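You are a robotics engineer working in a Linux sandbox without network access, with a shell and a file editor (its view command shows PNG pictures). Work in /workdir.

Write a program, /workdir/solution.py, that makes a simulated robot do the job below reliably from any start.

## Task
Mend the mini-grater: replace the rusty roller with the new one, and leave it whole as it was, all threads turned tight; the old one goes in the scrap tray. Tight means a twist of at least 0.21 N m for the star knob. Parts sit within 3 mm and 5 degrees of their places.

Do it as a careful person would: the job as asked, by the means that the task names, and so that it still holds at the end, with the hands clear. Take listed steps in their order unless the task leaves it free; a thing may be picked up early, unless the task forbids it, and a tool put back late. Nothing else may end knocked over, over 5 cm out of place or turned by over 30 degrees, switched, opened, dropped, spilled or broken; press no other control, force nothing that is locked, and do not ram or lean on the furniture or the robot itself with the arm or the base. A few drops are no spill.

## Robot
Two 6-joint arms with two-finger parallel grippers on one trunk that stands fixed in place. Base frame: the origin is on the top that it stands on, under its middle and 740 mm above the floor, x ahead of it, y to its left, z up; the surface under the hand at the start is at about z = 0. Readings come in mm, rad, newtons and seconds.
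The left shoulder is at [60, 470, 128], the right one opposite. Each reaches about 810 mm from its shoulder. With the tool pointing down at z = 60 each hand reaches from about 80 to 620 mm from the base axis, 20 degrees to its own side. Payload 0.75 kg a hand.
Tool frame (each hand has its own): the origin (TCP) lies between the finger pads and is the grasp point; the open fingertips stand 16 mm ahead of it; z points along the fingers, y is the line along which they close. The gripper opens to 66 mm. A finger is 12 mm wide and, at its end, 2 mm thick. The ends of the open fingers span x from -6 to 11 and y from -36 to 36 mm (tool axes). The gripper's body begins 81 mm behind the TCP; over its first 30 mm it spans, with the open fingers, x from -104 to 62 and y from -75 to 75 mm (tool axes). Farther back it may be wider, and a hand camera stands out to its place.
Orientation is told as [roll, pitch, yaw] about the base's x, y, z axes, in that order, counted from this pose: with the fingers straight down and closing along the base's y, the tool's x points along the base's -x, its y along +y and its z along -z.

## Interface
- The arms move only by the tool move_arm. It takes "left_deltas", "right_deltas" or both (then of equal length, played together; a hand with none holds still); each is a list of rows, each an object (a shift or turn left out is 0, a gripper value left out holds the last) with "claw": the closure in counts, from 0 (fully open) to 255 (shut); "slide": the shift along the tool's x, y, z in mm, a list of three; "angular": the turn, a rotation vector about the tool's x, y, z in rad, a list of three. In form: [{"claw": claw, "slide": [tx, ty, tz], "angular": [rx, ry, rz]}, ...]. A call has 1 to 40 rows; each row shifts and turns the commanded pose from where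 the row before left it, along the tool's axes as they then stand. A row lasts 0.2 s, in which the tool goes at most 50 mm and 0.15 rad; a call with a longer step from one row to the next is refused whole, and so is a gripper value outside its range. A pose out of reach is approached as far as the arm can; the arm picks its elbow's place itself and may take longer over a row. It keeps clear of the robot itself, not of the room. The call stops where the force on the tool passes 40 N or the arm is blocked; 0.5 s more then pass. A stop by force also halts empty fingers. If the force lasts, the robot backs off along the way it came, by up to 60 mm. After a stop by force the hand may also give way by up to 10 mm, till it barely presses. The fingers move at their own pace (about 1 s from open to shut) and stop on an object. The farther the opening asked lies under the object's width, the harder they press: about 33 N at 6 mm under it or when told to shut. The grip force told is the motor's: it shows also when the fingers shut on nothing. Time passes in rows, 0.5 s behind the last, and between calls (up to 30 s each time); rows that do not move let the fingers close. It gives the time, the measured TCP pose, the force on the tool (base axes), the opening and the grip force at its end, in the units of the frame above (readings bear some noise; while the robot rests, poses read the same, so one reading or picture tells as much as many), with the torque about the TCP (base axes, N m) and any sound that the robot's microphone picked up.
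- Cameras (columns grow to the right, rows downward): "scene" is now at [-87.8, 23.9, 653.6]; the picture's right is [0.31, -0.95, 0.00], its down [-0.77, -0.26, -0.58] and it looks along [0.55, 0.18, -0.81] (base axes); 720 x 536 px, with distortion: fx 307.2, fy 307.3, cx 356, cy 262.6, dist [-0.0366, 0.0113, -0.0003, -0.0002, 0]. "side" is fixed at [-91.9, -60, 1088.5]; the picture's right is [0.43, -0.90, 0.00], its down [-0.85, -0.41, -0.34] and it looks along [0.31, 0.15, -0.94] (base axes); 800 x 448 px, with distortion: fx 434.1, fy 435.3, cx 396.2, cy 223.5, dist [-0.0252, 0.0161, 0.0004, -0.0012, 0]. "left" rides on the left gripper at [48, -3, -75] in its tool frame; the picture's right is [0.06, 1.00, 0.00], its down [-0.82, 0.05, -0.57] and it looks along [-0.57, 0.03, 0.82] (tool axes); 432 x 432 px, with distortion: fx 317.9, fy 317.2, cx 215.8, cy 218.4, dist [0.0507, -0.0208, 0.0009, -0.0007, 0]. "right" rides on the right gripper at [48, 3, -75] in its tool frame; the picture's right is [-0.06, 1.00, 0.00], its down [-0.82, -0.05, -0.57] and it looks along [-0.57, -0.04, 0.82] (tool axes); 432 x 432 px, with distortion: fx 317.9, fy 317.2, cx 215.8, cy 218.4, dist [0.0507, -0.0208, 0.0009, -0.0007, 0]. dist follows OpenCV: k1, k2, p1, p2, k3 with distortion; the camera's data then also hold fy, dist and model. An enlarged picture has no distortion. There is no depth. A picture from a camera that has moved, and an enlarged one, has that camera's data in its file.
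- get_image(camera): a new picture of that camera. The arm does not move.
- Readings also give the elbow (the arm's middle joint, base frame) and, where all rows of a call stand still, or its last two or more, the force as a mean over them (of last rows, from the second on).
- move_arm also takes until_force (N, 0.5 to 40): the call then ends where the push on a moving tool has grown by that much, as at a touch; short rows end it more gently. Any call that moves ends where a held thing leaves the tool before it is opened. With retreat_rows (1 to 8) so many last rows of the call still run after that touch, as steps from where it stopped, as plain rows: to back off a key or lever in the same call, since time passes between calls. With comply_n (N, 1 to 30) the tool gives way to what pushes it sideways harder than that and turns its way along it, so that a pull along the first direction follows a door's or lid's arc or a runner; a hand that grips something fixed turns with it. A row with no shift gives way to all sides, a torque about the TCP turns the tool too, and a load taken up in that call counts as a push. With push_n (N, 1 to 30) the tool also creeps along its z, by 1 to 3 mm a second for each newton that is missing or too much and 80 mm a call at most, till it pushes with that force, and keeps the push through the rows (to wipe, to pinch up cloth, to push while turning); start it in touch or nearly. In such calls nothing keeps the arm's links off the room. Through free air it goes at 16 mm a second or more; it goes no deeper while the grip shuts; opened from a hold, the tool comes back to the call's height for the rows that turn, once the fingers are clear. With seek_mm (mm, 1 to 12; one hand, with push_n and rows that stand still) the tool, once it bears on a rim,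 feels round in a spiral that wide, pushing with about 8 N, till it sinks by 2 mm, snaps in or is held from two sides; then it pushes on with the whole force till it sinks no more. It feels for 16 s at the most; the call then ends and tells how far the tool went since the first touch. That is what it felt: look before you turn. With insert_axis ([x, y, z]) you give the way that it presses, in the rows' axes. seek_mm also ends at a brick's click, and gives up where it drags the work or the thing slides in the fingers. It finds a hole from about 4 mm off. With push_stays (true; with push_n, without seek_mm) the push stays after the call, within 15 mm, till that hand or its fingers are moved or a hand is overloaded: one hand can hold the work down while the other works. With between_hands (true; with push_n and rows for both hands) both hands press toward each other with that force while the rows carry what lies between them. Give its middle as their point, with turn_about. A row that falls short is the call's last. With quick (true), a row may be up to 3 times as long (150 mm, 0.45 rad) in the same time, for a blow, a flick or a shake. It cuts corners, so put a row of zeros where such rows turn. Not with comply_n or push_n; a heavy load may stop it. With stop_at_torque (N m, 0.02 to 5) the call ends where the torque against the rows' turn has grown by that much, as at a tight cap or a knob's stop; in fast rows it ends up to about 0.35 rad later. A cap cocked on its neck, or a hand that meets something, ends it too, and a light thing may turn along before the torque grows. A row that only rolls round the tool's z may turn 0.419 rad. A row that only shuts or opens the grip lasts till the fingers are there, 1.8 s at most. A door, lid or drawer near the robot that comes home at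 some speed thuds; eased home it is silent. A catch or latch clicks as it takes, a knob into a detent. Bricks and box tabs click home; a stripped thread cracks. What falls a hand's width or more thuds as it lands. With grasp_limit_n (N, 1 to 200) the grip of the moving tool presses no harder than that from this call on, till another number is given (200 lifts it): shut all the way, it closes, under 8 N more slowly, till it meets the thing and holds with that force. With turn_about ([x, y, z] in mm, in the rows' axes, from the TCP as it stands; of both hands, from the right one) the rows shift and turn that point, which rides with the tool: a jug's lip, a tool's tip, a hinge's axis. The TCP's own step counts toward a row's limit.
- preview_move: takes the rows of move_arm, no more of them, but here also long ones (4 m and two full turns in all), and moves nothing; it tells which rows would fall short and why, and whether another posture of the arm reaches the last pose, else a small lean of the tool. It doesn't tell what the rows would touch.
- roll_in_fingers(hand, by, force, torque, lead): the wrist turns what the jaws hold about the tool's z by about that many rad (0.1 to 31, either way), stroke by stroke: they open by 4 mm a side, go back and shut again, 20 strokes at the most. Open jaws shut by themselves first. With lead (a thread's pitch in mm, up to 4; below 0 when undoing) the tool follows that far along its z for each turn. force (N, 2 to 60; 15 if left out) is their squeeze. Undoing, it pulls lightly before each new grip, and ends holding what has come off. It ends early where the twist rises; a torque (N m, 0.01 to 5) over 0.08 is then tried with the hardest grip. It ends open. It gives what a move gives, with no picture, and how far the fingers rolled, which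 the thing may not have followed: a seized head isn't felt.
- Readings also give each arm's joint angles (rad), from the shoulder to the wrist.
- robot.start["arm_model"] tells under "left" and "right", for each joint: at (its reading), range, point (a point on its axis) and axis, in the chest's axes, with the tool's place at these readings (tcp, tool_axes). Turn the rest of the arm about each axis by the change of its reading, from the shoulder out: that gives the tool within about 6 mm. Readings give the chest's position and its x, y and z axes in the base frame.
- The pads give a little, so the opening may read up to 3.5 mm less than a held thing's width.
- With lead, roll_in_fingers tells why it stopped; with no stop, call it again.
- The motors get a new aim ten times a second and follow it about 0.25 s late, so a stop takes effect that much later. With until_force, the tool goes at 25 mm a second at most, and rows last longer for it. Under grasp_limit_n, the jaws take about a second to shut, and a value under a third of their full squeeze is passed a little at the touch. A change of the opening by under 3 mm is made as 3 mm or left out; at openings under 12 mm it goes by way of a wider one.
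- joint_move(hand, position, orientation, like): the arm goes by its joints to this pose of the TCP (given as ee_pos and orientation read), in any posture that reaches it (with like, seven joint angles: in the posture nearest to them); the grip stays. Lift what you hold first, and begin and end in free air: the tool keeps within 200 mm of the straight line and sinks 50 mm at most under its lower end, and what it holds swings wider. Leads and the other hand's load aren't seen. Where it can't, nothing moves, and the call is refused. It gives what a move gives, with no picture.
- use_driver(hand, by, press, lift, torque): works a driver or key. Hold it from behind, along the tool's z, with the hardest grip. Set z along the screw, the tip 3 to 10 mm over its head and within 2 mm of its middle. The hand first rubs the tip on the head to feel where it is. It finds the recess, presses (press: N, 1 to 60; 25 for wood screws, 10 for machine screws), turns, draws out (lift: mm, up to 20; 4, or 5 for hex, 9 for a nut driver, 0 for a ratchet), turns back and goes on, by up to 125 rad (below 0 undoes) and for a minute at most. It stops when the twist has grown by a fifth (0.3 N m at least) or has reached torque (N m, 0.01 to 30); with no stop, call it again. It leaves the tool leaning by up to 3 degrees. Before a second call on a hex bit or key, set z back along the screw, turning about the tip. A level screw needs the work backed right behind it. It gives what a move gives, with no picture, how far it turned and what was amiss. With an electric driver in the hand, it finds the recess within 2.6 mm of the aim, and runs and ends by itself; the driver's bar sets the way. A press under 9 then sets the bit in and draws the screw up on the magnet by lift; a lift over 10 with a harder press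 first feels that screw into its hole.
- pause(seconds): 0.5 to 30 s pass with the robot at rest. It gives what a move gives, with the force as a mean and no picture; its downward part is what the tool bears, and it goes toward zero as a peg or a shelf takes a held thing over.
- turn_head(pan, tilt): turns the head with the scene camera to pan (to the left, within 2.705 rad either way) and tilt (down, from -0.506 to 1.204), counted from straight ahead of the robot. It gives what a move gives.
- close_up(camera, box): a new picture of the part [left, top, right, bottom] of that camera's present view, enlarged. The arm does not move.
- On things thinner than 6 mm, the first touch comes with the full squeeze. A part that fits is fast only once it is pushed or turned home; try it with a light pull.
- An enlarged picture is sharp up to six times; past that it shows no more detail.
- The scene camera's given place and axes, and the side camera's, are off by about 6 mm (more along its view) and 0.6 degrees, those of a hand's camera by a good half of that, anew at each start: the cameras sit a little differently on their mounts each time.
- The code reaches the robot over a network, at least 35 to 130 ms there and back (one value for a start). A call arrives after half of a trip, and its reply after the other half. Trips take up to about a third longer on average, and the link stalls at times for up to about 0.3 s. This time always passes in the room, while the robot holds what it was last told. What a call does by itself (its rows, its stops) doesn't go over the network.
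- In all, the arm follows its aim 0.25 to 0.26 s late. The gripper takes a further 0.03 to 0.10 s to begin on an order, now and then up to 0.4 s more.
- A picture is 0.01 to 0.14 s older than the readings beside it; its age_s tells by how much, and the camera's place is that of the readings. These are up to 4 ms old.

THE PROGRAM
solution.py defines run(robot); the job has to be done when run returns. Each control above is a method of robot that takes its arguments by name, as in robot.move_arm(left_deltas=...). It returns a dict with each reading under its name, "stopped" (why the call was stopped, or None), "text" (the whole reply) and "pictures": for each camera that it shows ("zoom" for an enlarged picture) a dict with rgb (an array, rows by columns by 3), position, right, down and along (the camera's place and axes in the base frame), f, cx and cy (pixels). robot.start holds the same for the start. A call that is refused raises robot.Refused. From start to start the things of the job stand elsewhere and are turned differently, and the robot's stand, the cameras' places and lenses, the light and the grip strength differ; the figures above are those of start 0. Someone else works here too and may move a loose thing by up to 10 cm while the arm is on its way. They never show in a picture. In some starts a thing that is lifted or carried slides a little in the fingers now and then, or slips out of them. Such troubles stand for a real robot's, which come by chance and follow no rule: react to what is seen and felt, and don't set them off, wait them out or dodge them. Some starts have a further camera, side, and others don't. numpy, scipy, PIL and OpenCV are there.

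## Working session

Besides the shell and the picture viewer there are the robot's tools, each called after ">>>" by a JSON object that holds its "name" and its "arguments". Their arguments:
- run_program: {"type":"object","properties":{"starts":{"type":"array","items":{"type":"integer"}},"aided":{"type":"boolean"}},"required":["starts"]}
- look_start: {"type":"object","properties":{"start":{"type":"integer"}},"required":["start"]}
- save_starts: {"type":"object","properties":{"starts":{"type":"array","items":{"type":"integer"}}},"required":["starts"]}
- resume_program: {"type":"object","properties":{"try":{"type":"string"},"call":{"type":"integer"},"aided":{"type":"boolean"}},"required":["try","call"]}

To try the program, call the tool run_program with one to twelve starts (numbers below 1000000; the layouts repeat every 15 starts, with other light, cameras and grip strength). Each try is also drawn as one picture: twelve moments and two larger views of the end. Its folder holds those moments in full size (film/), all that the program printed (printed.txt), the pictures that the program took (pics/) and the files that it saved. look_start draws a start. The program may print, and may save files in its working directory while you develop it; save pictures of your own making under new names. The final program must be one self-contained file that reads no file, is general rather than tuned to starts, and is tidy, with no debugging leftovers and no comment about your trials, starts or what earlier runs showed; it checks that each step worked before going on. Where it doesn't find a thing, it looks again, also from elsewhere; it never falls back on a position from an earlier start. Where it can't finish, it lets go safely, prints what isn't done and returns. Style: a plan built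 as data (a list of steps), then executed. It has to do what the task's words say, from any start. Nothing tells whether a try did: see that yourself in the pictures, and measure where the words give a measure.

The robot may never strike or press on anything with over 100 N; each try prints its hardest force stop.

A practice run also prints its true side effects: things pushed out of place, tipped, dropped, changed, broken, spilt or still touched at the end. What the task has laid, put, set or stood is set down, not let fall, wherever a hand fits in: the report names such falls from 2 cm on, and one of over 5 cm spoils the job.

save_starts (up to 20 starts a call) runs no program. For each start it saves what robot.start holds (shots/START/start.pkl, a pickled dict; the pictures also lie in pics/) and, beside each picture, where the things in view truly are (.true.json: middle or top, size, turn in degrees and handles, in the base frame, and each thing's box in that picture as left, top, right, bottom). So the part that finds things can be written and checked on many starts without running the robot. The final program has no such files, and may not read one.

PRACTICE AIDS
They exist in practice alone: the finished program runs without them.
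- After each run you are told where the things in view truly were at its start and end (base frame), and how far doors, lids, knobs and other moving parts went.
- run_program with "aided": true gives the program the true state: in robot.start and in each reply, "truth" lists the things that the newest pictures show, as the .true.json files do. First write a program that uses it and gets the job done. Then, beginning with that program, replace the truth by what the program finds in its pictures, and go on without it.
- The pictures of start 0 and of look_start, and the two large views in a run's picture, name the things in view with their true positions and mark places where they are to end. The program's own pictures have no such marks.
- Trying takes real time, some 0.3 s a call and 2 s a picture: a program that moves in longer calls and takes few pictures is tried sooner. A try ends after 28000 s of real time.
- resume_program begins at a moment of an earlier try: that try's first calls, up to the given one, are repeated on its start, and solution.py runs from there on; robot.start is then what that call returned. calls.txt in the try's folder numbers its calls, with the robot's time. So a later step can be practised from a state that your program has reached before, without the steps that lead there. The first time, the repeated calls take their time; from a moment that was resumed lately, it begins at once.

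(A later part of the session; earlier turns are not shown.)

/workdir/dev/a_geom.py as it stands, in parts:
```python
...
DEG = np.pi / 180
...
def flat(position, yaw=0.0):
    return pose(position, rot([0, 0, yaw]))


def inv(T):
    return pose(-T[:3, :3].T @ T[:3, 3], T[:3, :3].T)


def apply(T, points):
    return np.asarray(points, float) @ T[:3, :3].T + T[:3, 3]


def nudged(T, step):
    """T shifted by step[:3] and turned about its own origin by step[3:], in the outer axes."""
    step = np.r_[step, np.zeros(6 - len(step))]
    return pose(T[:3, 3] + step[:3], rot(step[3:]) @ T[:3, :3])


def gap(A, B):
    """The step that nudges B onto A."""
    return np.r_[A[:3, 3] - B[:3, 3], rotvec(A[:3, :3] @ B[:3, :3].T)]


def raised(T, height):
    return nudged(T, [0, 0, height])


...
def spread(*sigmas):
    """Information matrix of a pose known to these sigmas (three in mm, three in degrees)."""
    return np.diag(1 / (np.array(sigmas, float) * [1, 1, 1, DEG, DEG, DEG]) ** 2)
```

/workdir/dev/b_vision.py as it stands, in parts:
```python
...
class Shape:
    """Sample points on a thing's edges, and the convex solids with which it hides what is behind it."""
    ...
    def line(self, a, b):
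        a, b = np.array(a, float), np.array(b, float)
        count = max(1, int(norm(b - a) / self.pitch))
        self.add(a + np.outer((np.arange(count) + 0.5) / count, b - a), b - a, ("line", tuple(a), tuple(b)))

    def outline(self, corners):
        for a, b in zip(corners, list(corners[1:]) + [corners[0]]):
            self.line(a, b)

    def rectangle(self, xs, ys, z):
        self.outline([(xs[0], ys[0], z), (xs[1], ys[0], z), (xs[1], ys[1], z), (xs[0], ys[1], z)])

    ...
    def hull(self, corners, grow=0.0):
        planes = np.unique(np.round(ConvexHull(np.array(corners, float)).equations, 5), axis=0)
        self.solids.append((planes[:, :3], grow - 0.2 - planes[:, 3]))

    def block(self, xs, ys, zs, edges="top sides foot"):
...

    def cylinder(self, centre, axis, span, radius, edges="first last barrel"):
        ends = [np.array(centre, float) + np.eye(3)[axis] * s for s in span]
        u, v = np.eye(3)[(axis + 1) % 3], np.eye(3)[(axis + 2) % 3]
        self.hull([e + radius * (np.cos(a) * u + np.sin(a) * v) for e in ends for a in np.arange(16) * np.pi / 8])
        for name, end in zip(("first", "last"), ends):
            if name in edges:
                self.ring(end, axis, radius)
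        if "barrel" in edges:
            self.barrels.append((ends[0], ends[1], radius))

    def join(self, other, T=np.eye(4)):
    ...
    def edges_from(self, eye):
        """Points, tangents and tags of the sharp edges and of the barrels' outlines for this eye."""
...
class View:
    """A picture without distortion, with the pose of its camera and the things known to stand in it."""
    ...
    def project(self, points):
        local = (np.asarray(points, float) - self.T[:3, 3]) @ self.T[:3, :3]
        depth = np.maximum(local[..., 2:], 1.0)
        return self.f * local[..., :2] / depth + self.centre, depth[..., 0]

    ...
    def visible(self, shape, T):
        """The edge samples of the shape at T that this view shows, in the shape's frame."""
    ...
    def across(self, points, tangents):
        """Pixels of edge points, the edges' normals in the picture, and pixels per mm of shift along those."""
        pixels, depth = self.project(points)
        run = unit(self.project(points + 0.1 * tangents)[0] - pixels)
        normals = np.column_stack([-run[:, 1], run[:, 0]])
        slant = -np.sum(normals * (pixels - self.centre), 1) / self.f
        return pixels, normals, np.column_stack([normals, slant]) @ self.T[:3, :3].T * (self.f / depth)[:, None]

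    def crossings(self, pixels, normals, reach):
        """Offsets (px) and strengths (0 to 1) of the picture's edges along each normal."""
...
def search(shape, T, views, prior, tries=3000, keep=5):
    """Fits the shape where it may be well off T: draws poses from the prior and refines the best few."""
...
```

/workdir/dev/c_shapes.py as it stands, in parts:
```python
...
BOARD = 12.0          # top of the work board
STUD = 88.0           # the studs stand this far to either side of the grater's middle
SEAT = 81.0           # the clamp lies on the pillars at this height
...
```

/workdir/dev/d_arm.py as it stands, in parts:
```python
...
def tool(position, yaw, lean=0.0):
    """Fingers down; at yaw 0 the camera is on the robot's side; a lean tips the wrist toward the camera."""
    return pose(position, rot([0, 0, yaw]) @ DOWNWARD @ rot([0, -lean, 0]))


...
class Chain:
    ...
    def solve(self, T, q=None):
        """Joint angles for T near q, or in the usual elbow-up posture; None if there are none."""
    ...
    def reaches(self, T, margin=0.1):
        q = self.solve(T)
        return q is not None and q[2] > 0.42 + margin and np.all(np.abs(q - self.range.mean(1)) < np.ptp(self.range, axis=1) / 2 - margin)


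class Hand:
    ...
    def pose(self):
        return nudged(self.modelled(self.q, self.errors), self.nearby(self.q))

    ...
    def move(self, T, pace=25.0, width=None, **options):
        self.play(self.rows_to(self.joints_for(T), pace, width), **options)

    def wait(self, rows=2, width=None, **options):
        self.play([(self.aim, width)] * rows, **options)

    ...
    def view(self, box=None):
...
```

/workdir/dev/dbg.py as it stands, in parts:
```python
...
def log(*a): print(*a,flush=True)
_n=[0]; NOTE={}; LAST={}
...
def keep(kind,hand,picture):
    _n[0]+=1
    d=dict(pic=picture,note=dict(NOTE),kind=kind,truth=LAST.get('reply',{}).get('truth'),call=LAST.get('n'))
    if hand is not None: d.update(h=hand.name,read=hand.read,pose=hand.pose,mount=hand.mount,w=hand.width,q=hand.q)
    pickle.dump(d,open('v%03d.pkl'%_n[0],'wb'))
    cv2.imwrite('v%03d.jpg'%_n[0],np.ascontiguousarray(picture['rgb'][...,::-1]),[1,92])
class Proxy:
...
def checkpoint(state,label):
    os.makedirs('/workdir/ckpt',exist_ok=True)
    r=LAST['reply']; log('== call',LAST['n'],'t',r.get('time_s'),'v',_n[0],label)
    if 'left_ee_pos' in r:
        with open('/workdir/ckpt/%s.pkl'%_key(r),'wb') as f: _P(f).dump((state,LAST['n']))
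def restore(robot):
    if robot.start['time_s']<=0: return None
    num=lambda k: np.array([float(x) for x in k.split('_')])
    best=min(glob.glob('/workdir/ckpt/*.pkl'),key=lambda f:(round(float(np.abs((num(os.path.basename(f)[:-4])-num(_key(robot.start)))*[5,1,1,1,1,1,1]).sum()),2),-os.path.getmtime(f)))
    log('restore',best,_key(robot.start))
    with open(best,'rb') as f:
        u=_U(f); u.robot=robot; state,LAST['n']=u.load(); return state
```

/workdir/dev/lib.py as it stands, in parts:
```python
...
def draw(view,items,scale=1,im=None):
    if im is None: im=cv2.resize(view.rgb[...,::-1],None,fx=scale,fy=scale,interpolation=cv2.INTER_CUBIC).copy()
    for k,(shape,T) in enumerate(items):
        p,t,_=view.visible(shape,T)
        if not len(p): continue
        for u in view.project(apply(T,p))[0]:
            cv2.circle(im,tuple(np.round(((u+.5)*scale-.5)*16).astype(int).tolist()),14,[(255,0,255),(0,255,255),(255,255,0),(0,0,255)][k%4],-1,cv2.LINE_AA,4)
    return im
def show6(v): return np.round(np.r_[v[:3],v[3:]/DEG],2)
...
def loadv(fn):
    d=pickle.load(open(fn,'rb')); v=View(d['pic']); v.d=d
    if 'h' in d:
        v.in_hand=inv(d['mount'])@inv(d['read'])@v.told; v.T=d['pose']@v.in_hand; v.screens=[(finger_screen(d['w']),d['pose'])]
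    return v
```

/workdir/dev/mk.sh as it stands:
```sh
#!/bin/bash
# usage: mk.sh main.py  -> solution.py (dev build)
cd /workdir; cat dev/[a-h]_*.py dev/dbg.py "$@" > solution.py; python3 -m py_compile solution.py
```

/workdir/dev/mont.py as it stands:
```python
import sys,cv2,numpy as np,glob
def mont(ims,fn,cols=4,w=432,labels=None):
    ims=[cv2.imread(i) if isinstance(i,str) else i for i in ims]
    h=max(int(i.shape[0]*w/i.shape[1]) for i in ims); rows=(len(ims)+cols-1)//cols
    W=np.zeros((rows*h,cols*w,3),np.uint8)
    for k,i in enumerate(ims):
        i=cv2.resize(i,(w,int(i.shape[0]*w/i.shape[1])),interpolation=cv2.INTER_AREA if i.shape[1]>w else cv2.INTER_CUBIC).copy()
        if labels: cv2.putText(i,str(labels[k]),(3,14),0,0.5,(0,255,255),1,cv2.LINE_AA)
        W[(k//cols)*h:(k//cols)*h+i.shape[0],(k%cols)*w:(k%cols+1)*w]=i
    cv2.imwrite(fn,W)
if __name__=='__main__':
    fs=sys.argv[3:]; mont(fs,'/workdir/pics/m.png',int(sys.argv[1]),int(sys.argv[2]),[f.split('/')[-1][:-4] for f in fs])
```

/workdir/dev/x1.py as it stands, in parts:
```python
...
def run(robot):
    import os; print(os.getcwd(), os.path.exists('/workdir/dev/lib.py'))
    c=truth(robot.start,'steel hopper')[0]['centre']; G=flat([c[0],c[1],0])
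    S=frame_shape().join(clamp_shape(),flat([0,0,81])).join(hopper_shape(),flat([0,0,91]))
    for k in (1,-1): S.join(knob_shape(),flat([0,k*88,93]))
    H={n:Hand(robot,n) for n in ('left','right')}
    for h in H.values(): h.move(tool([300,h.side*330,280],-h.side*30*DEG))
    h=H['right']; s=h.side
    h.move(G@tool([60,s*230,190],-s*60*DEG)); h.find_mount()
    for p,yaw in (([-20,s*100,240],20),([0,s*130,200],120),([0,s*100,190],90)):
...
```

View /workdir/pics/m1.png

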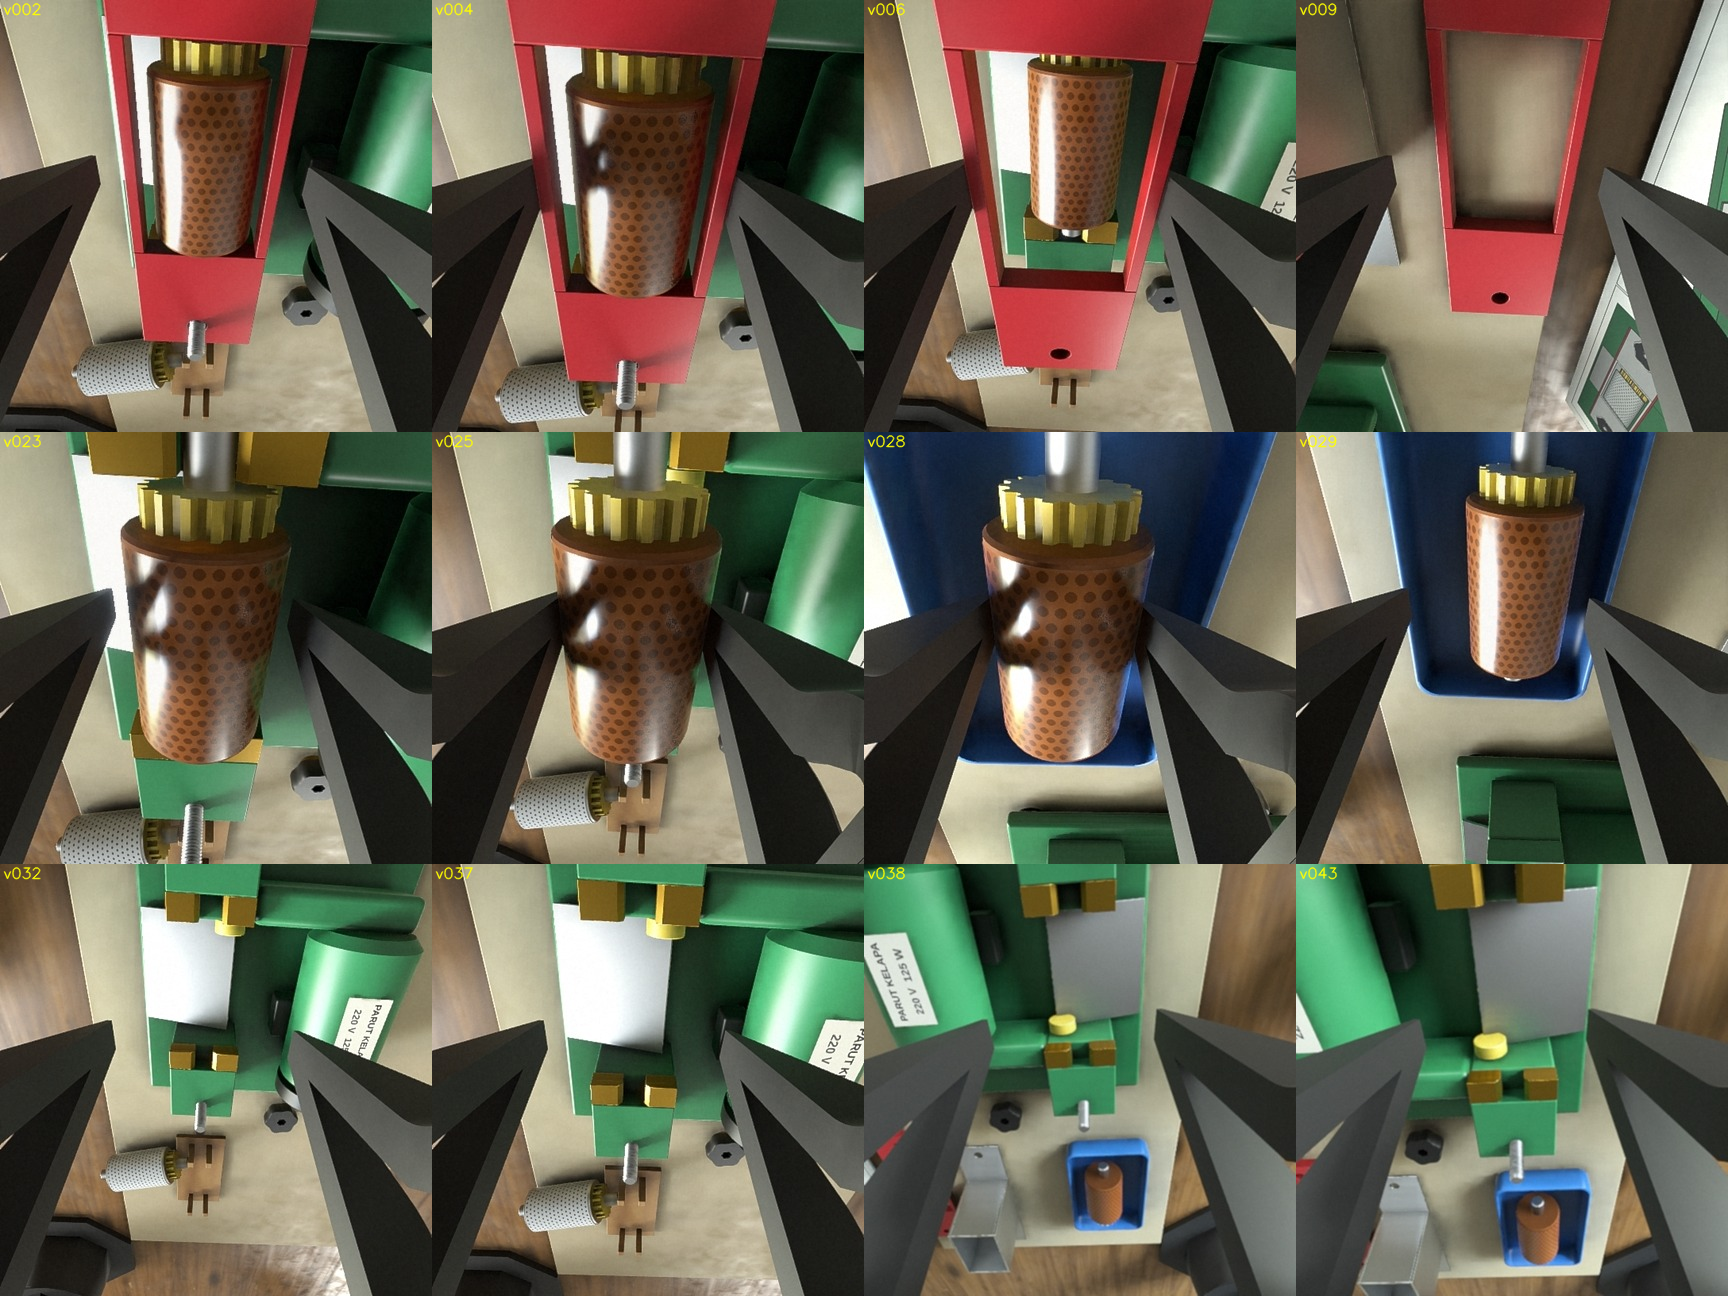

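View /workdir/pics/m.png

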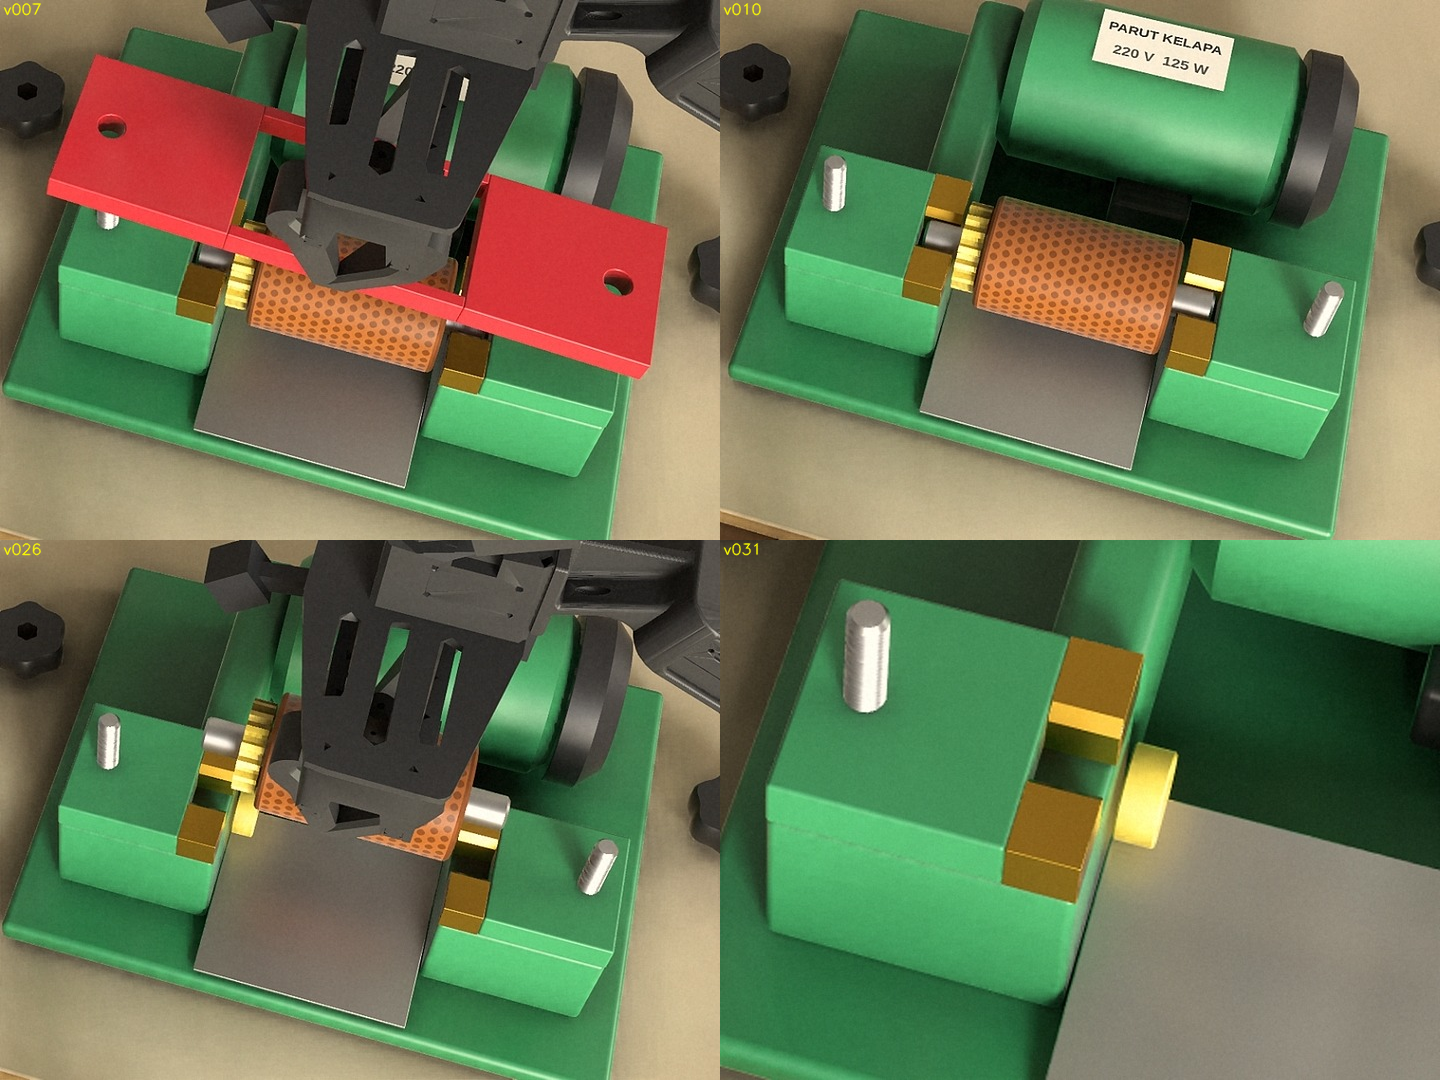

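```bash
cd /workdir; cat > dev/ba.py <<'EOF'
# dev: joint fit of a shape's dimensions and of its pose in many views
exec(open('/workdir/dev/lib.py').read())
def ba(fn,P,free,items,rounds=8,w0=2.5,prior=spread(6,6,6,2,2,2),sig=2.0):
    """fn(P)->Shape ; items: list of [view,T] (T is updated)."""
    P=dict(P); P0=dict(P); T0=[it[1].copy() for it in items]
    for r,width in enumerate(np.r_[np.geomspace(w0,1.0,rounds-2),1,1]):
        S=fn(P); alt=[]
        for k in free:
            for e in (1e-3,-1e-3):
                A=fn({**P,k:P[k]+e})
                if len(A.points)==len(S.points): break
            alt.append((A,e))
        n=len(free); Hs=np.eye(n)/sig**2; gs=np.array([P0[k]-P[k] for k in free])/sig**2; back=[]; sc=[]
        for it,Tp in zip(items,T0):
            v,T=it; eye=apply(inv(T),v.T[:3,3]); allp,allt,_=S.edges_from(eye)
            p,t,_=v.visible(S,T)
            if len(p)<10: back.append(None); sc.append(0); continue
            key={tuple(x):i for i,x in enumerate(np.c_[allp,allt].round(6))}; idx=np.array([key[tuple(x)] for x in np.c_[p,t].round(6)])
            W=apply(T,p); px,nn,rate=v.across(W,t@T[:3,:3].T); off,st=v.crossings(px,nn,int(2.5*width+1))
            wt=st**2*np.exp(-.5*(off/width)**2); tot=wt.sum(1); miss=(wt*off).sum(1)/np.maximum(tot,1e-9); tr=tot/(tot+.08)*.5
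            sc.append(np.minimum(1,2*(st*(np.abs(off)<1.5)).max(1)).mean())
            Jp=np.c_[rate,np.cross(W-T[:3,3],rate)]; Jk=np.zeros((len(p),n))
            for j,(A,e) in enumerate(alt):
                q=A.edges_from(eye)[0]
                if len(q)==len(allp): Jk[:,j]=(((q[idx]-p)/e)@T[:3,:3].T*rate).sum(1)
            A=Jp.T*tr@Jp+prior; B=Jp.T*tr@Jk; a=Jp.T*tr@miss+prior@gap(Tp,T); Ai=np.linalg.inv(A)
            Hs+=Jk.T*tr@Jk-B.T@Ai@B; gs+=Jk.T*tr@miss-B.T@Ai@a; back.append((Ai,B,a))
        d=np.linalg.solve(Hs,gs) if n else np.zeros(0)
        for k,x in zip(free,d): P[k]+=x
        for it,b in zip(items,back):
            if b is not None: it[1]=nudged(it[1],b[0]@(b[2]-b[1]@d))
    sd=np.sqrt(np.diag(np.linalg.inv(Hs))) if n else []
    print(' '.join('%s=%.2f(%.2f)'%(k,P[k],s) for k,s in zip(free,sd))); print('scores',np.round(sc,2))
    return P
def V(run,n): return loadv(glob.glob('/workdir/runs/%03d_*/v%03d.pkl'%(run,n))[0])
EOF
cat > dev/t6.py <<'EOF'
exec(open('/workdir/dev/ba.py').read())
PF=dict(bx0=-50,bx1=135,by=115,bz=23,px=23,py0=42,py1=54,py2=100,pz=68,sx=7,ch=3,cz=3,sr=3,sz=107.5,cx0=-48,cz0=27,cx1=16,cz1=48,cy=39,mx=85,mz=62,mr=35,my0=-52,my1=46,kr=38,ky0=-68,ky1=-57)
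def frame(P):
    globals().update({'_'+k:v for k,v in P.items()})
    s=Shape(3)
    s.block((_bx0,_bx1),(-_by,_by),(BOARD,_bz),"")
    s.rectangle((_bx0,_bx1),(-_by,_by),_bz-1)
    for k in (1,-1):
        s.block((-_px,_px),sorted((k*_py0,k*_py2)),(_bz,_pz),"")
        s.block((-_px,_px),sorted((k*_py1,k*_py2)),(_pz,SEAT),"top sides")
        for j in (1,-1):
            prof=[(j*_px,_pz),(j*_px,SEAT),(j*(_sx+_ch),SEAT),(j*_sx,SEAT-_cz),(j*_sx,_pz)]
            s.hull([(x,k*y,z) for x,z in prof for y in (_py0,_py1)])
            s.outline([(x,k*_py0,z) for x,z in prof])
            for x,z in prof[:4]: s.line((x,k*_py0,z),(x,k*_py1,z))
        s.cylinder((0,k*STUD,0),2,(SEAT,_sz),_sr,"barrel")
    c=[(_cx0,-_cy,_cz0),(_cx1,-_cy,_cz1),(_cx1,_cy,_cz1),(_cx0,_cy,_cz0)]
    s.outline(c); s.hull(c+[(x,y,z-1) for x,y,z in c])
    s.cylinder((_mx,0,_mz),1,(_my0,_my1),_mr,"barrel")
    s.cylinder((_mx,0,_mz),1,(_ky0,_ky1),_kr,"barrel")
    s.block((20,110),(50,68),(24,80),"")
    return s
if __name__=='__main__':
    G=flat([265,20,0]); S=frame(PF); ims=[]; items=[]
    for n in [30,32,33,34,36,37,38,39,40,41,42,43]:
        v=V(18,n); f=search(S,G,[v],spread(6,6,6,1,1,1) if n==30 else spread(2,2,2,.6,.6,.6)); print(n,f.score,show6(gap(f.T,G))); items.append([v,f.T])
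        ims.append(draw(v,[(S,f.T)],1.5))
    mont([ims[k] for k in (0,1,2,3,4,7)],'/workdir/pics/m.png',3,648)
EOF
python3 dev/t6.py
```

```text
30 0.6033662745290191 [ 1.21  5.39  6.53 -0.64  0.32  0.81]
32 0.6462597168671731 [ 0.78  1.82  3.14  0.09 -0.03  0.05]
33 0.6787762297082367 [-0.61  0.75  0.54  0.41 -0.25  0.28]
34 0.733028186116899 [-0.03  1.91  1.31  0.72  0.53 -0.04]
36 0.6061459025538091 [ 3.23 -0.74  3.53 -0.61 -0.38  0.79]
37 0.6835775084685649 [-0.06  1.37  1.33 -0.09  0.63 -0.04]
38 0.5826033776814167 [ 0.7  -2.04  1.78 -0.29 -0.69  0.27]
39 0.6079932902736973 [-0.77  0.83 -0.43 -0.24  0.32 -0.12]
40 0.6462999035804121 [ 0.22 -1.81 -0.5  -1.17 -0.17  0.12]
41 0.6730642152195738 [-0.14  0.03  1.36  0.53 -0.28 -0.01]
42 0.6426037628417746 [ 0.68 -0.98  0.46 -0.17  0.28 -0.14]
43 0.6055146568992475 [-0.06 -0.62 -1.26 -1.08  0.28  0.29]
```

View /workdir/pics/m.png

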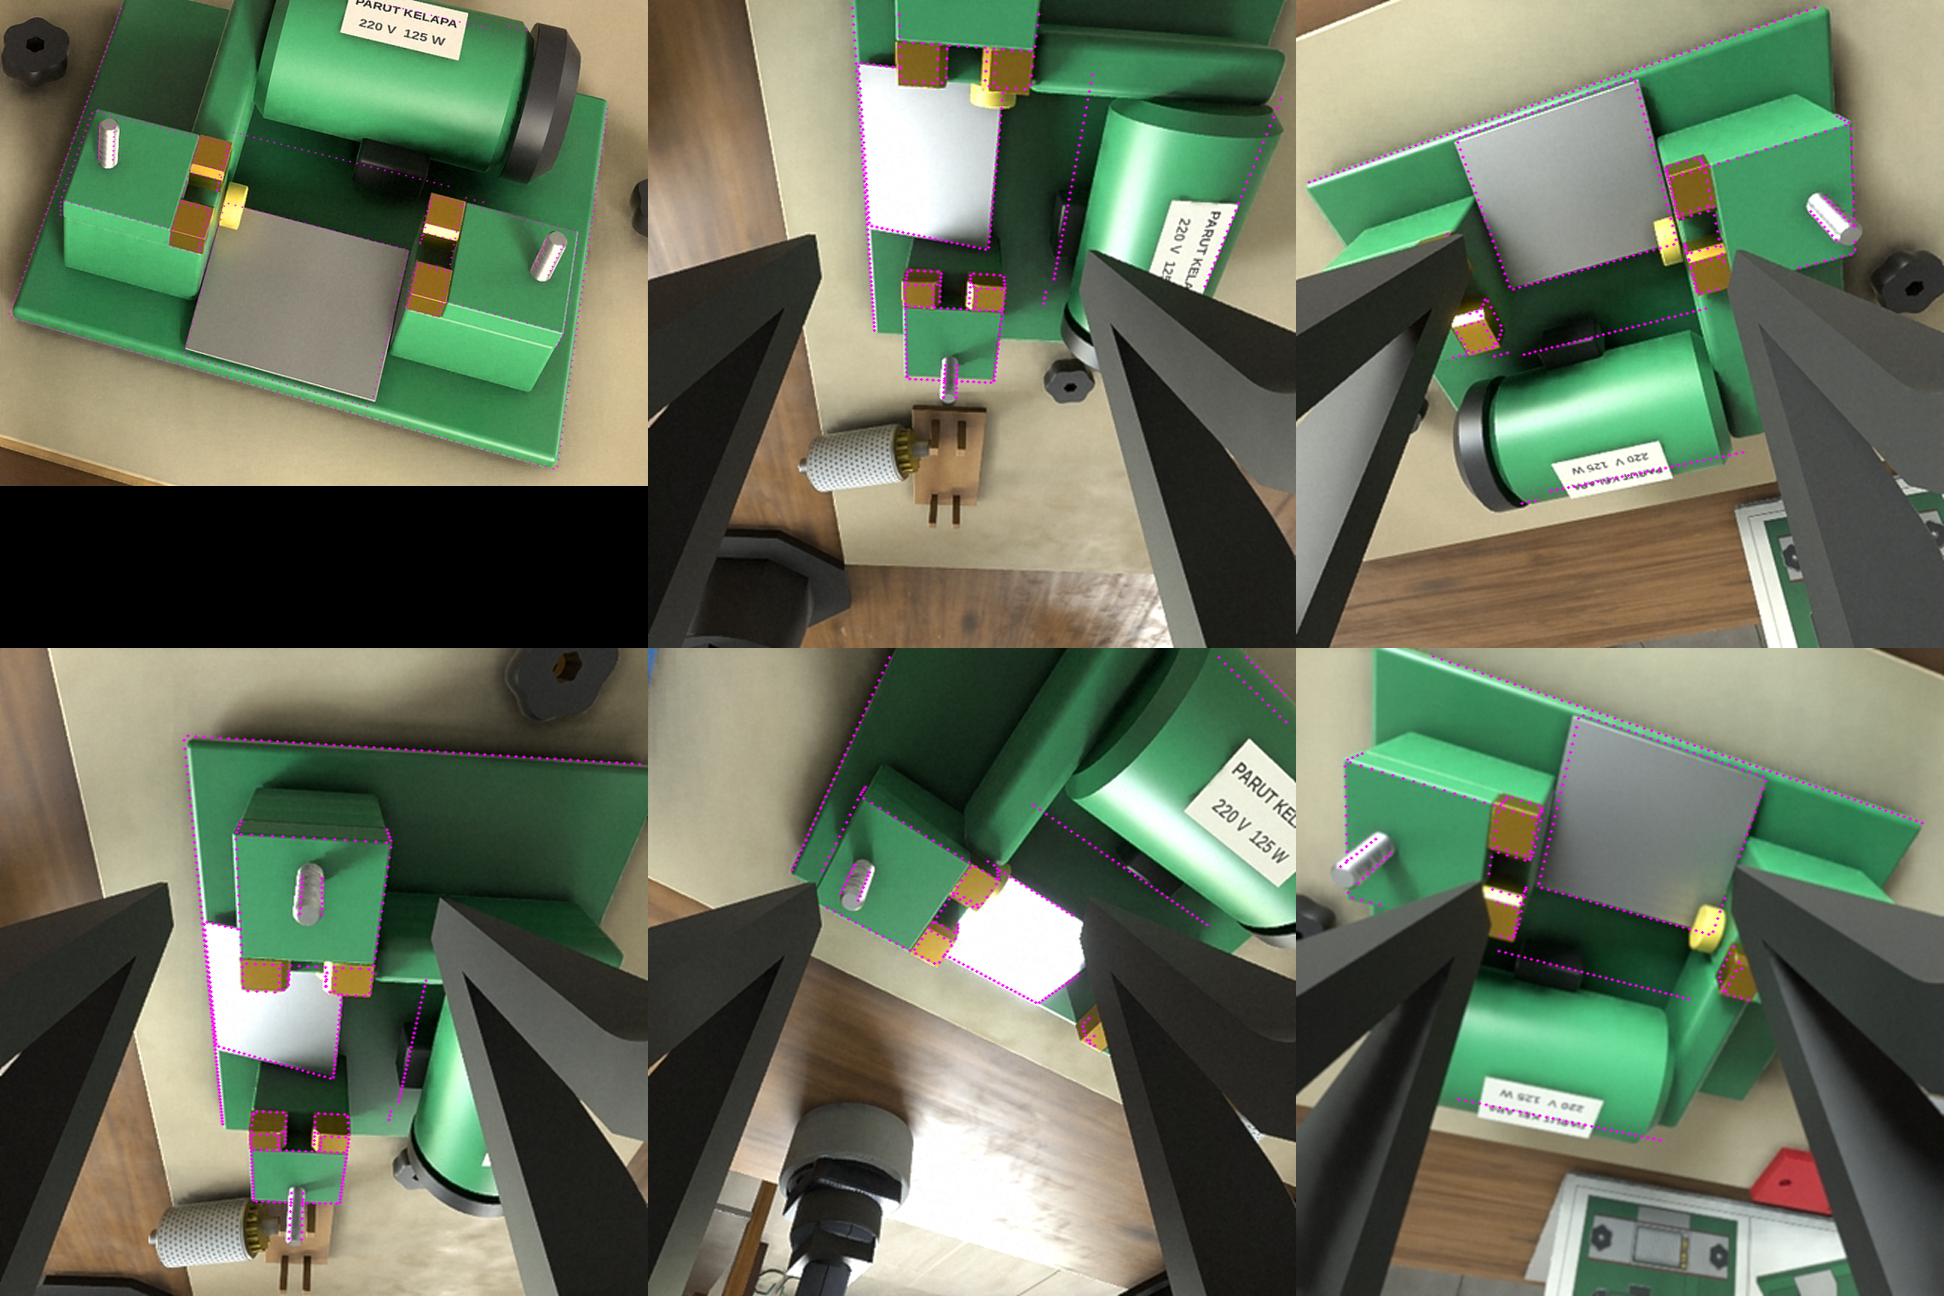

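```bash
cd /workdir; python3 - <<'EOF'
s=open('dev/b_vision.py').read()
s=s.replace('''    def cylinder(self, centre''','''    def rounded(self, xs, ys, zs, radius):
        """A block with rounded edges, which show only where they make its outline."""
        inner = np.array([(x, y, z) for x in xs for y in ys for z in zs], float)
        outward = np.sign(inner - inner.mean(0))
        inner -= radius * outward
        self.hull([c + radius * o * axis for c, o in zip(inner, outward) for axis in np.eye(3)])
        self.barrels += [(inner[k], inner[k | bit], radius) for k in range(8) for bit in (1, 2, 4) if not k & bit]

    def cylinder(self, centre''')
open('dev/b_vision.py','w').write(s)
s=open('dev/t6.py').read()
s=s.replace("""    s.block((_bx0,_bx1),(-_by,_by),(BOARD,_bz),"")
    s.rectangle((_bx0,_bx1),(-_by,_by),_bz-1)
""","""    s.rounded((_bx0,_bx1),(-_by,_by),(BOARD,_bz),_br)
""").replace("mx=85,mz=62,mr=35,my0=-52,my1=46,kr=38,ky0=-68,ky1=-57","br=2,mx=95,mz=64,mr=34,my0=-52,my1=42,kr=35,ky0=-68,ky1=-59").replace('''s.block((20,110),(50,68),(24,80),"")''','''s.block((22,120),(46,62),(24,84),"")''')
s=s[:s.index("        ims.append")]+"""    P=ba(frame,PF,[k for k in PF if k not in ('sz','my0','my1','ky0','ky1','bx1')],items,12,4.0); S=frame(P)
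    for v,T in items: print(show6(gap(T,G))); ims.append(draw(v,[(S,T)],2))
    mont([ims[k] for k in (0,1,2,3,4,7)],'/workdir/pics/m.png',3,648)
"""
open('dev/t6.py','w').write(s)
EOF
time python3 dev/t6.py | tail -15
```

```text
43 0.6201841295235145 [-0.57  1.66 -3.51  0.09  0.38  0.16]
bx0=-50.85(0.12) by=115.14(0.10) bz=27.18(0.30) px=23.68(0.04) py0=41.24(0.06) py1=55.14(0.07) py2=99.67(0.09) pz=69.02(0.19) sx=6.25(0.07) ch=2.73(0.10) cz=3.93(0.22) sr=4.15(0.05) cx0=-48.41(0.11) cz0=30.65(0.18) cx1=16.67(0.09) cz1=45.08(0.22) cy=40.20(0.07) br=5.72(0.29) mx=94.45(0.18) mz=60.93(0.30) mr=34.02(0.08) kr=33.94(0.19)
scores [0.86 0.91 0.87 0.93 0.92 0.94 0.85 0.86 0.86 0.85 0.86 0.91]
[ 3.9   5.23  4.52 -0.31 -0.28  0.97]
[ 1.1   0.33 -0.77  0.09 -0.63  0.08]
[ 0.83  0.96 -0.03  0.13 -0.79  0.28]
[ 1.05  0.25 -0.55  0.11 -0.41  0.1 ]
[ 1.36 -0.5  -0.59  0.18 -0.71  0.44]
[ 0.89  0.56 -0.19  0.14 -0.63  0.12]
[-0.06 -0.91 -1.93 -0.57 -0.48  0.04]
[ 0.55 -0.21 -0.99 -0.46 -0.34 -0.02]
[ 0.44 -0.65 -2.09 -0.66 -0.4   0.07]
[ 1.68 -0.09  2.23  0.17 -2.55  0.08]
[ 1.4  -1.04 -1.35 -0.64 -1.01 -0.05]
[-0.33 -1.94 -0.17 -1.53 -0.12 -0.1 ]
real	0m13.036s
user	0m12.954s
sys	0m0.292s
```

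View /workdir/pics/m.png

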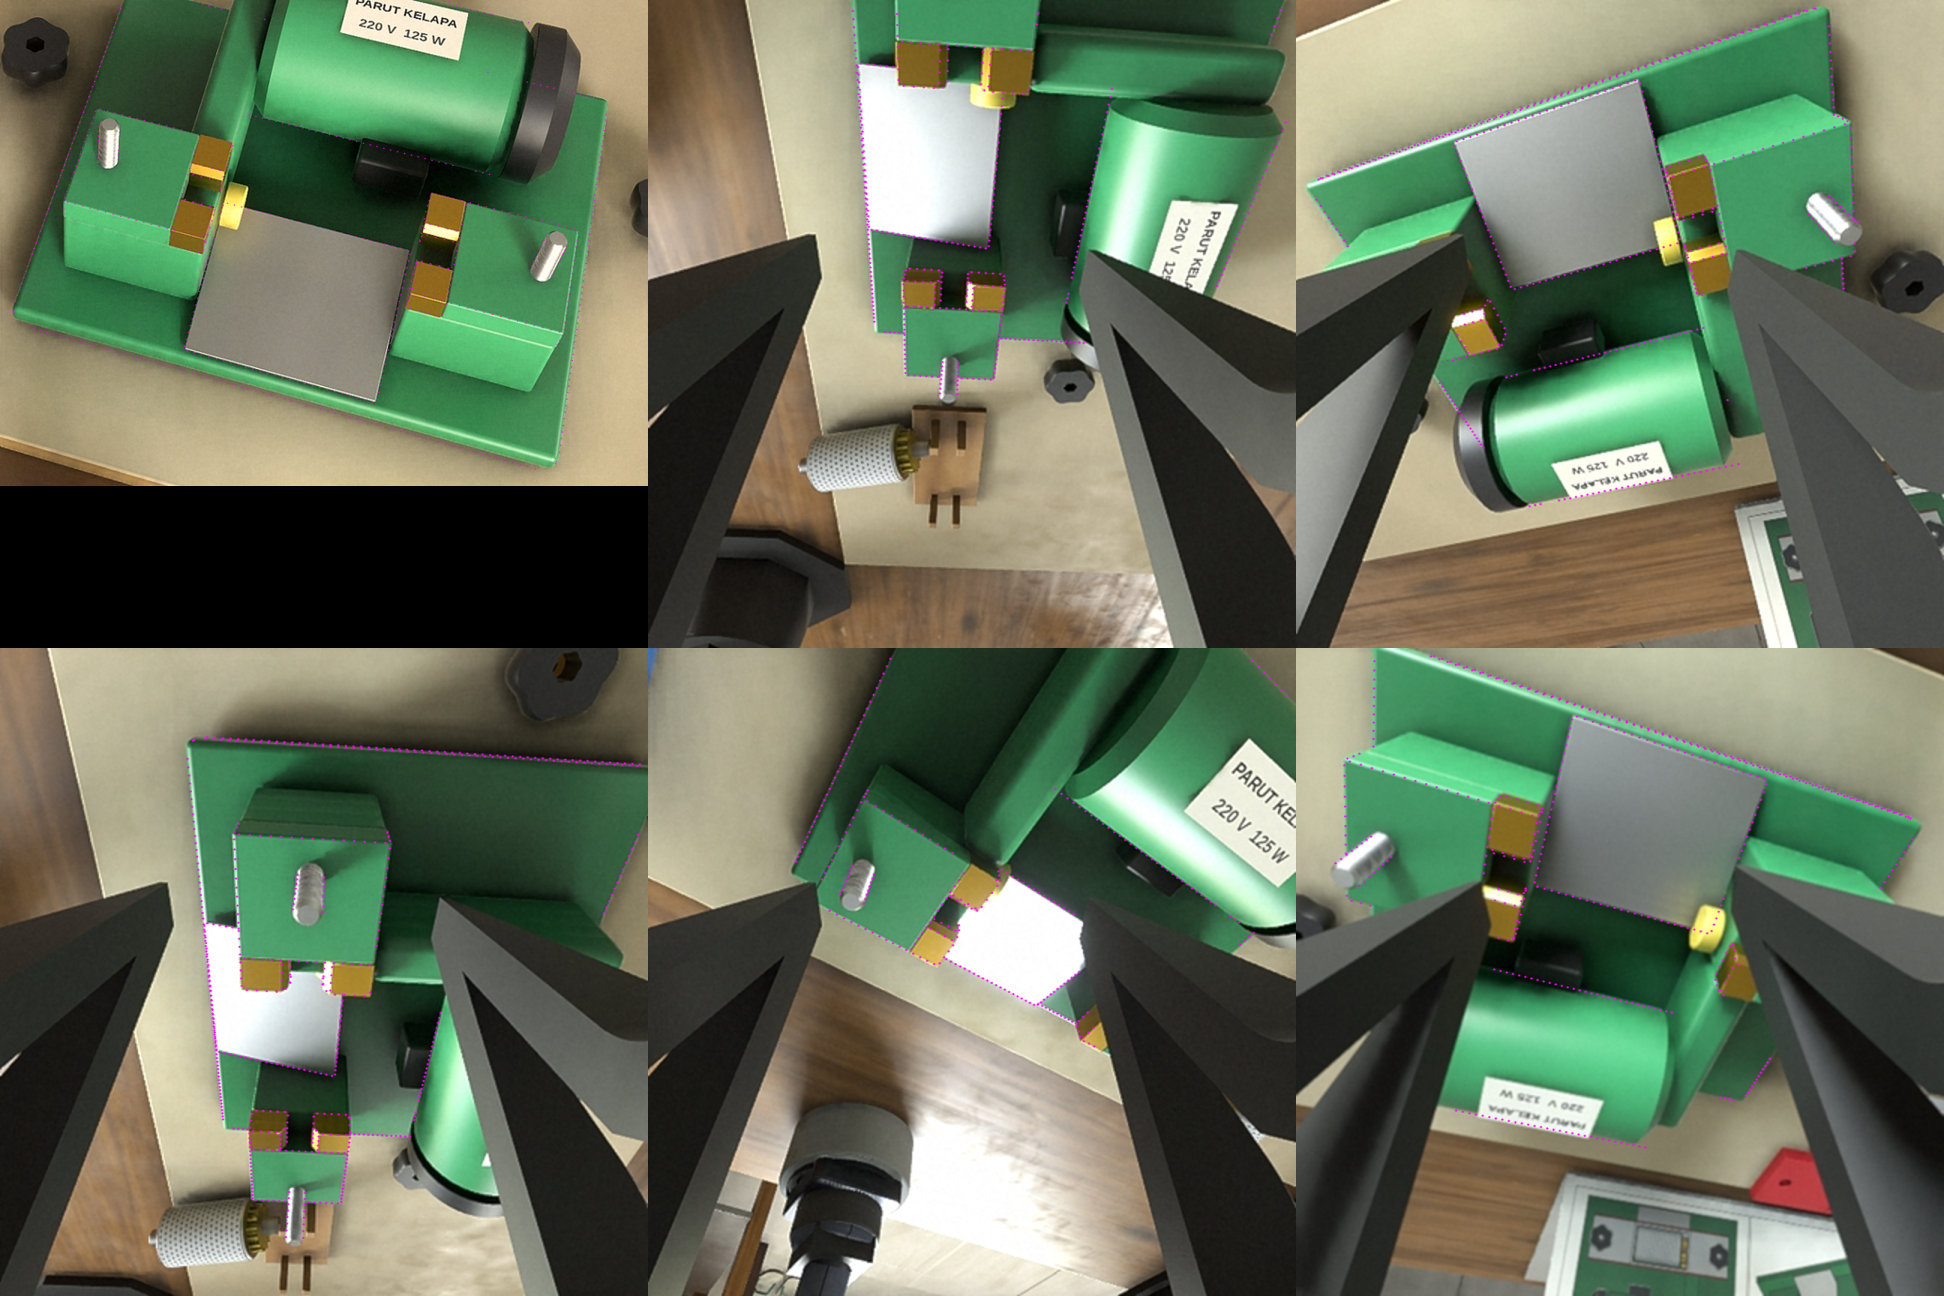

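```bash
cd /workdir; tail -2 runs/018_start0/calls.txt; cat > dev/x5.py <<'EOF'
def scene(robot,p,half=60):
    u=SC[0].project(p)[0]
    keep('scene',None,robot.close_up(camera='scene',box=[int(u[0]-half),int(u[1]-half*.75),int(u[0]+half),int(u[1]+half*.75)])['pictures']['zoom'])
SC=[]
def run(robot):
    robot=Proxy(robot); s=restore(robot); G,H=s['G'],s['H']
    SC.append(View(robot.get_image(camera='scene')['pictures']['scene']))
    def aside(h): h.move(tool([300,h.side*330,280],-h.side*30*DEG))
    def look(h,p,yaw,d,lean=0,box=None):
        T=tool(p,yaw*DEG,lean*DEG); ray=T[:3,:3]@np.array([-0.57,0,0.82]); cam=np.array(p)-ray*d
        T[:3,3]=cam-T[:3,:3]@[48,0,-75]
        if T[2,3]<75 or not h.chain.reaches(T,0.02): log('skip',p,yaw,T[:3,3]); return
        h.move(raised(h.pose,max(0,170-h.pose[2,3]))); h.move(raised(T,max(0,170-T[2,3]))); h.move(T); h.wait(); h.view(box); log(_n[0],p,yaw,T[:3,3])
    h=H['left']; r=H['right']; h.move(tool([150,400,280],-30*DEG))
    scene(robot,apply(G,[40,0,60]),70); scene(robot,apply(G,[90,0,70]),45); scene(robot,apply(G,[80,145,20]),60);scene(robot,apply(G,[170,290,30]),60)
    scene(robot,apply(G,[-20,270,30]),60); scene(robot,[220,-215,30],60)
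    for yaw,lean in ((-90,0),(-45,0),(-135,0),(-90,20),(0,0),(0,20)): look(h,apply(G,[60,0,70]),yaw,230,lean)
    for yaw,lean in ((-90,0),(-30,20),(-90,-20)): look(h,[346,165,25],yaw,200,lean,[150,150,290,290])
    for yaw,lean in ((-90,0),(0,0),(-30,10)): look(h,[395,321,50],yaw,260,lean)
    for yaw,lean in ((-90,-20),(-30,-15)): look(h,[475,293,20],yaw,260,lean)
    for yaw,lean in ((-90,0),(0,0),(0,-30),(-45,0)): look(h,[245,290,30],yaw,190,lean)
    h.move(raised(h.pose,50)); aside(h)
    for yaw,lean in ((90,0),(45,0),(135,0),(90,20)): look(r,apply(G,[60,0,70]),yaw,230,lean)
    for yaw,lean in ((107,0),(107,-30),(60,0),(17,0),(150,0),(107,15)): look(r,[204,-208,33],yaw,170,lean)
    r.move(raised(r.pose,50)); aside(r); checkpoint(s,'x')
EOF
dev/mk.sh dev/x5.py
```

```text
601 950.2 s move_arm
602 954.0 s move_arm
```

>>> {"name": "resume_program", "arguments": {"try": "018_start0", "call": 602, "aided": true}}

```text
start 0: the program ran to its end; ended at 1185 s after 152 calls; force stops 0; side effects: none; picture: runs/019_start0/film.png
truly, at the start (base frame, mm): new roller middle [204.0, -208.0, 33.0], turned -163.0 degrees; red bearing clamp middle [265.0, 20.0, 86.0], turned -90.0 degrees; steel hopper middle [265.0, 20.0, 128.0], turned -90.0 degrees; star knob middle [265.0, 108.0, 104.0], turned -90.0 degrees; star knob middle [265.0, -68.0, 104.0], turned -90.0 degrees; rusty roller middle [266.0, 20.0, 74.0], turned -90.0 degrees; scrap tray top [245.0, 290.0, 16.0], turned -90.0 degrees; green grater frame middle [307.0, 20.0, 60.0], turned -90.0 degrees; roller rest middle [265.0, -230.0, 29.0], turned -90.0 degrees; beige work board middle [335.0, 20.0, 6.0], turned -90.0 degrees; scrap tray middle [245.0, 290.0, 25.0],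 turned -90.0 degrees
truly, at the end (base frame, mm): new roller middle [204.0, -208.0, 33.0], turned -163.0 degrees; red bearing clamp middle [475.0, 293.0, 17.0], turned -90.0 degrees; steel hopper middle [395.0, 321.0, 50.0], turned -90.0 degrees; star knob middle [346.0, 165.0, 23.0], turned -17.0 degrees; star knob middle [347.0, -126.0, 23.0], turned -20.0 degrees; rusty roller middle [250.0, 286.0, 37.0], turned -90.0 degrees; scrap tray top [245.0, 290.0, 16.0], turned -90.0 degrees; scrap tray middle [245.0, 290.0, 25.0], turned -90.0 degrees; roller rest middle [266.0, -230.0, 29.0], turned -90.0 degrees; grater leaflet middle [635.0, 260.0, 133.0], turned -90.0 degrees; green grater frame middle [307.0, 20.0, 60.0], turned -90.0 degrees; beige work board middle [335.0, 20.0, 6.0], turned -90.0 degrees
restore /workdir/ckpt/954.0_299.0_336.3_282.1_295.0_-332.2_275.9.pkl 954.0_298.9_336.4_282.3_295.1_-332.1_276.0
7 [325.  20.  70.] -90 [325.  103.1 183.6]
8 [325.  20.  70.] -45 [266.24  78.76 183.6 ]
9 [325.  20.  70.] -135 [383.76  78.76 183.6 ]
10 [325.  20.  70.] -90 [325.   136.94 148.33]
11 [325.  20.  70.] 0 [241.9  20.  183.6]
12 [325.  20.  70.] 0 [208.06  20.   148.33]
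13 [346, 165, 25] -90 [346. 231. 114.]
14 [346, 165, 25] -30 [265.93 211.23  86.06]
15 [346, 165, 25] -90 [346.   196.58 131.21]
16 [395, 321, 50] -90 [395.  421.2 188.2]
17 [395, 321, 50] 0 [294.8 321.  188.2]
18 [395, 321, 50] -30 [288.76 382.34 168.7 ]
19 [475, 293, 20] -90 [475.   339.89 184.14]
20 [475, 293, 20] -30 [422.16 323.51 179.42]
21 [245, 290, 30] -90 [245.  350.3 110.8]
22 [245, 290, 30] 0 [184.7 290.  110.8]
23 [245, 290, 30] 0 [233.18 290.   130.12]
24 [245, 290, 30] -45 [202.36 332.64 110.8 ]
25 [325.  20.  70.] 90 [325.  -63.1 183.6]
26 [325.  20.  70.] 45 [266.24 -38.76 183.6 ]
27 [325.  20.  70.] 135 [383.76 -38.76 183.6 ]
28 [325.  20.  70.] 90 [325.   -96.94 148.33]
29 [204, -208, 33] 107 [ 218.3  -254.76   97.4 ]
30 [204, -208, 33] 107 [ 206.97 -217.71  113.22]
31 [204, -208, 33] 60 [ 179.55 -250.35   97.4 ]
32 [204, -208, 33] 17 [ 157.24 -222.3    97.4 ]
33 [204, -208, 33] 150 [ 246.35 -232.45   97.4 ]
34 [204, -208, 33] 107 [ 222.68 -269.11   82.55]
== call 754 t 1184.7 v 34 x
```

```bash
cd /workdir; R=runs/019_start0; python3 dev/mont.py 5 400 $R/v0{07,08,09,10,12,13,14,15,16,17,19,21,23,26,28,29,30,31,32,34}.jpg; cp pics/m.png pics/m1.png; python3 dev/mont.py 3 640 $R/v0{01,02,03,04,05,06}.jpg
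```

```text
(no output)
```

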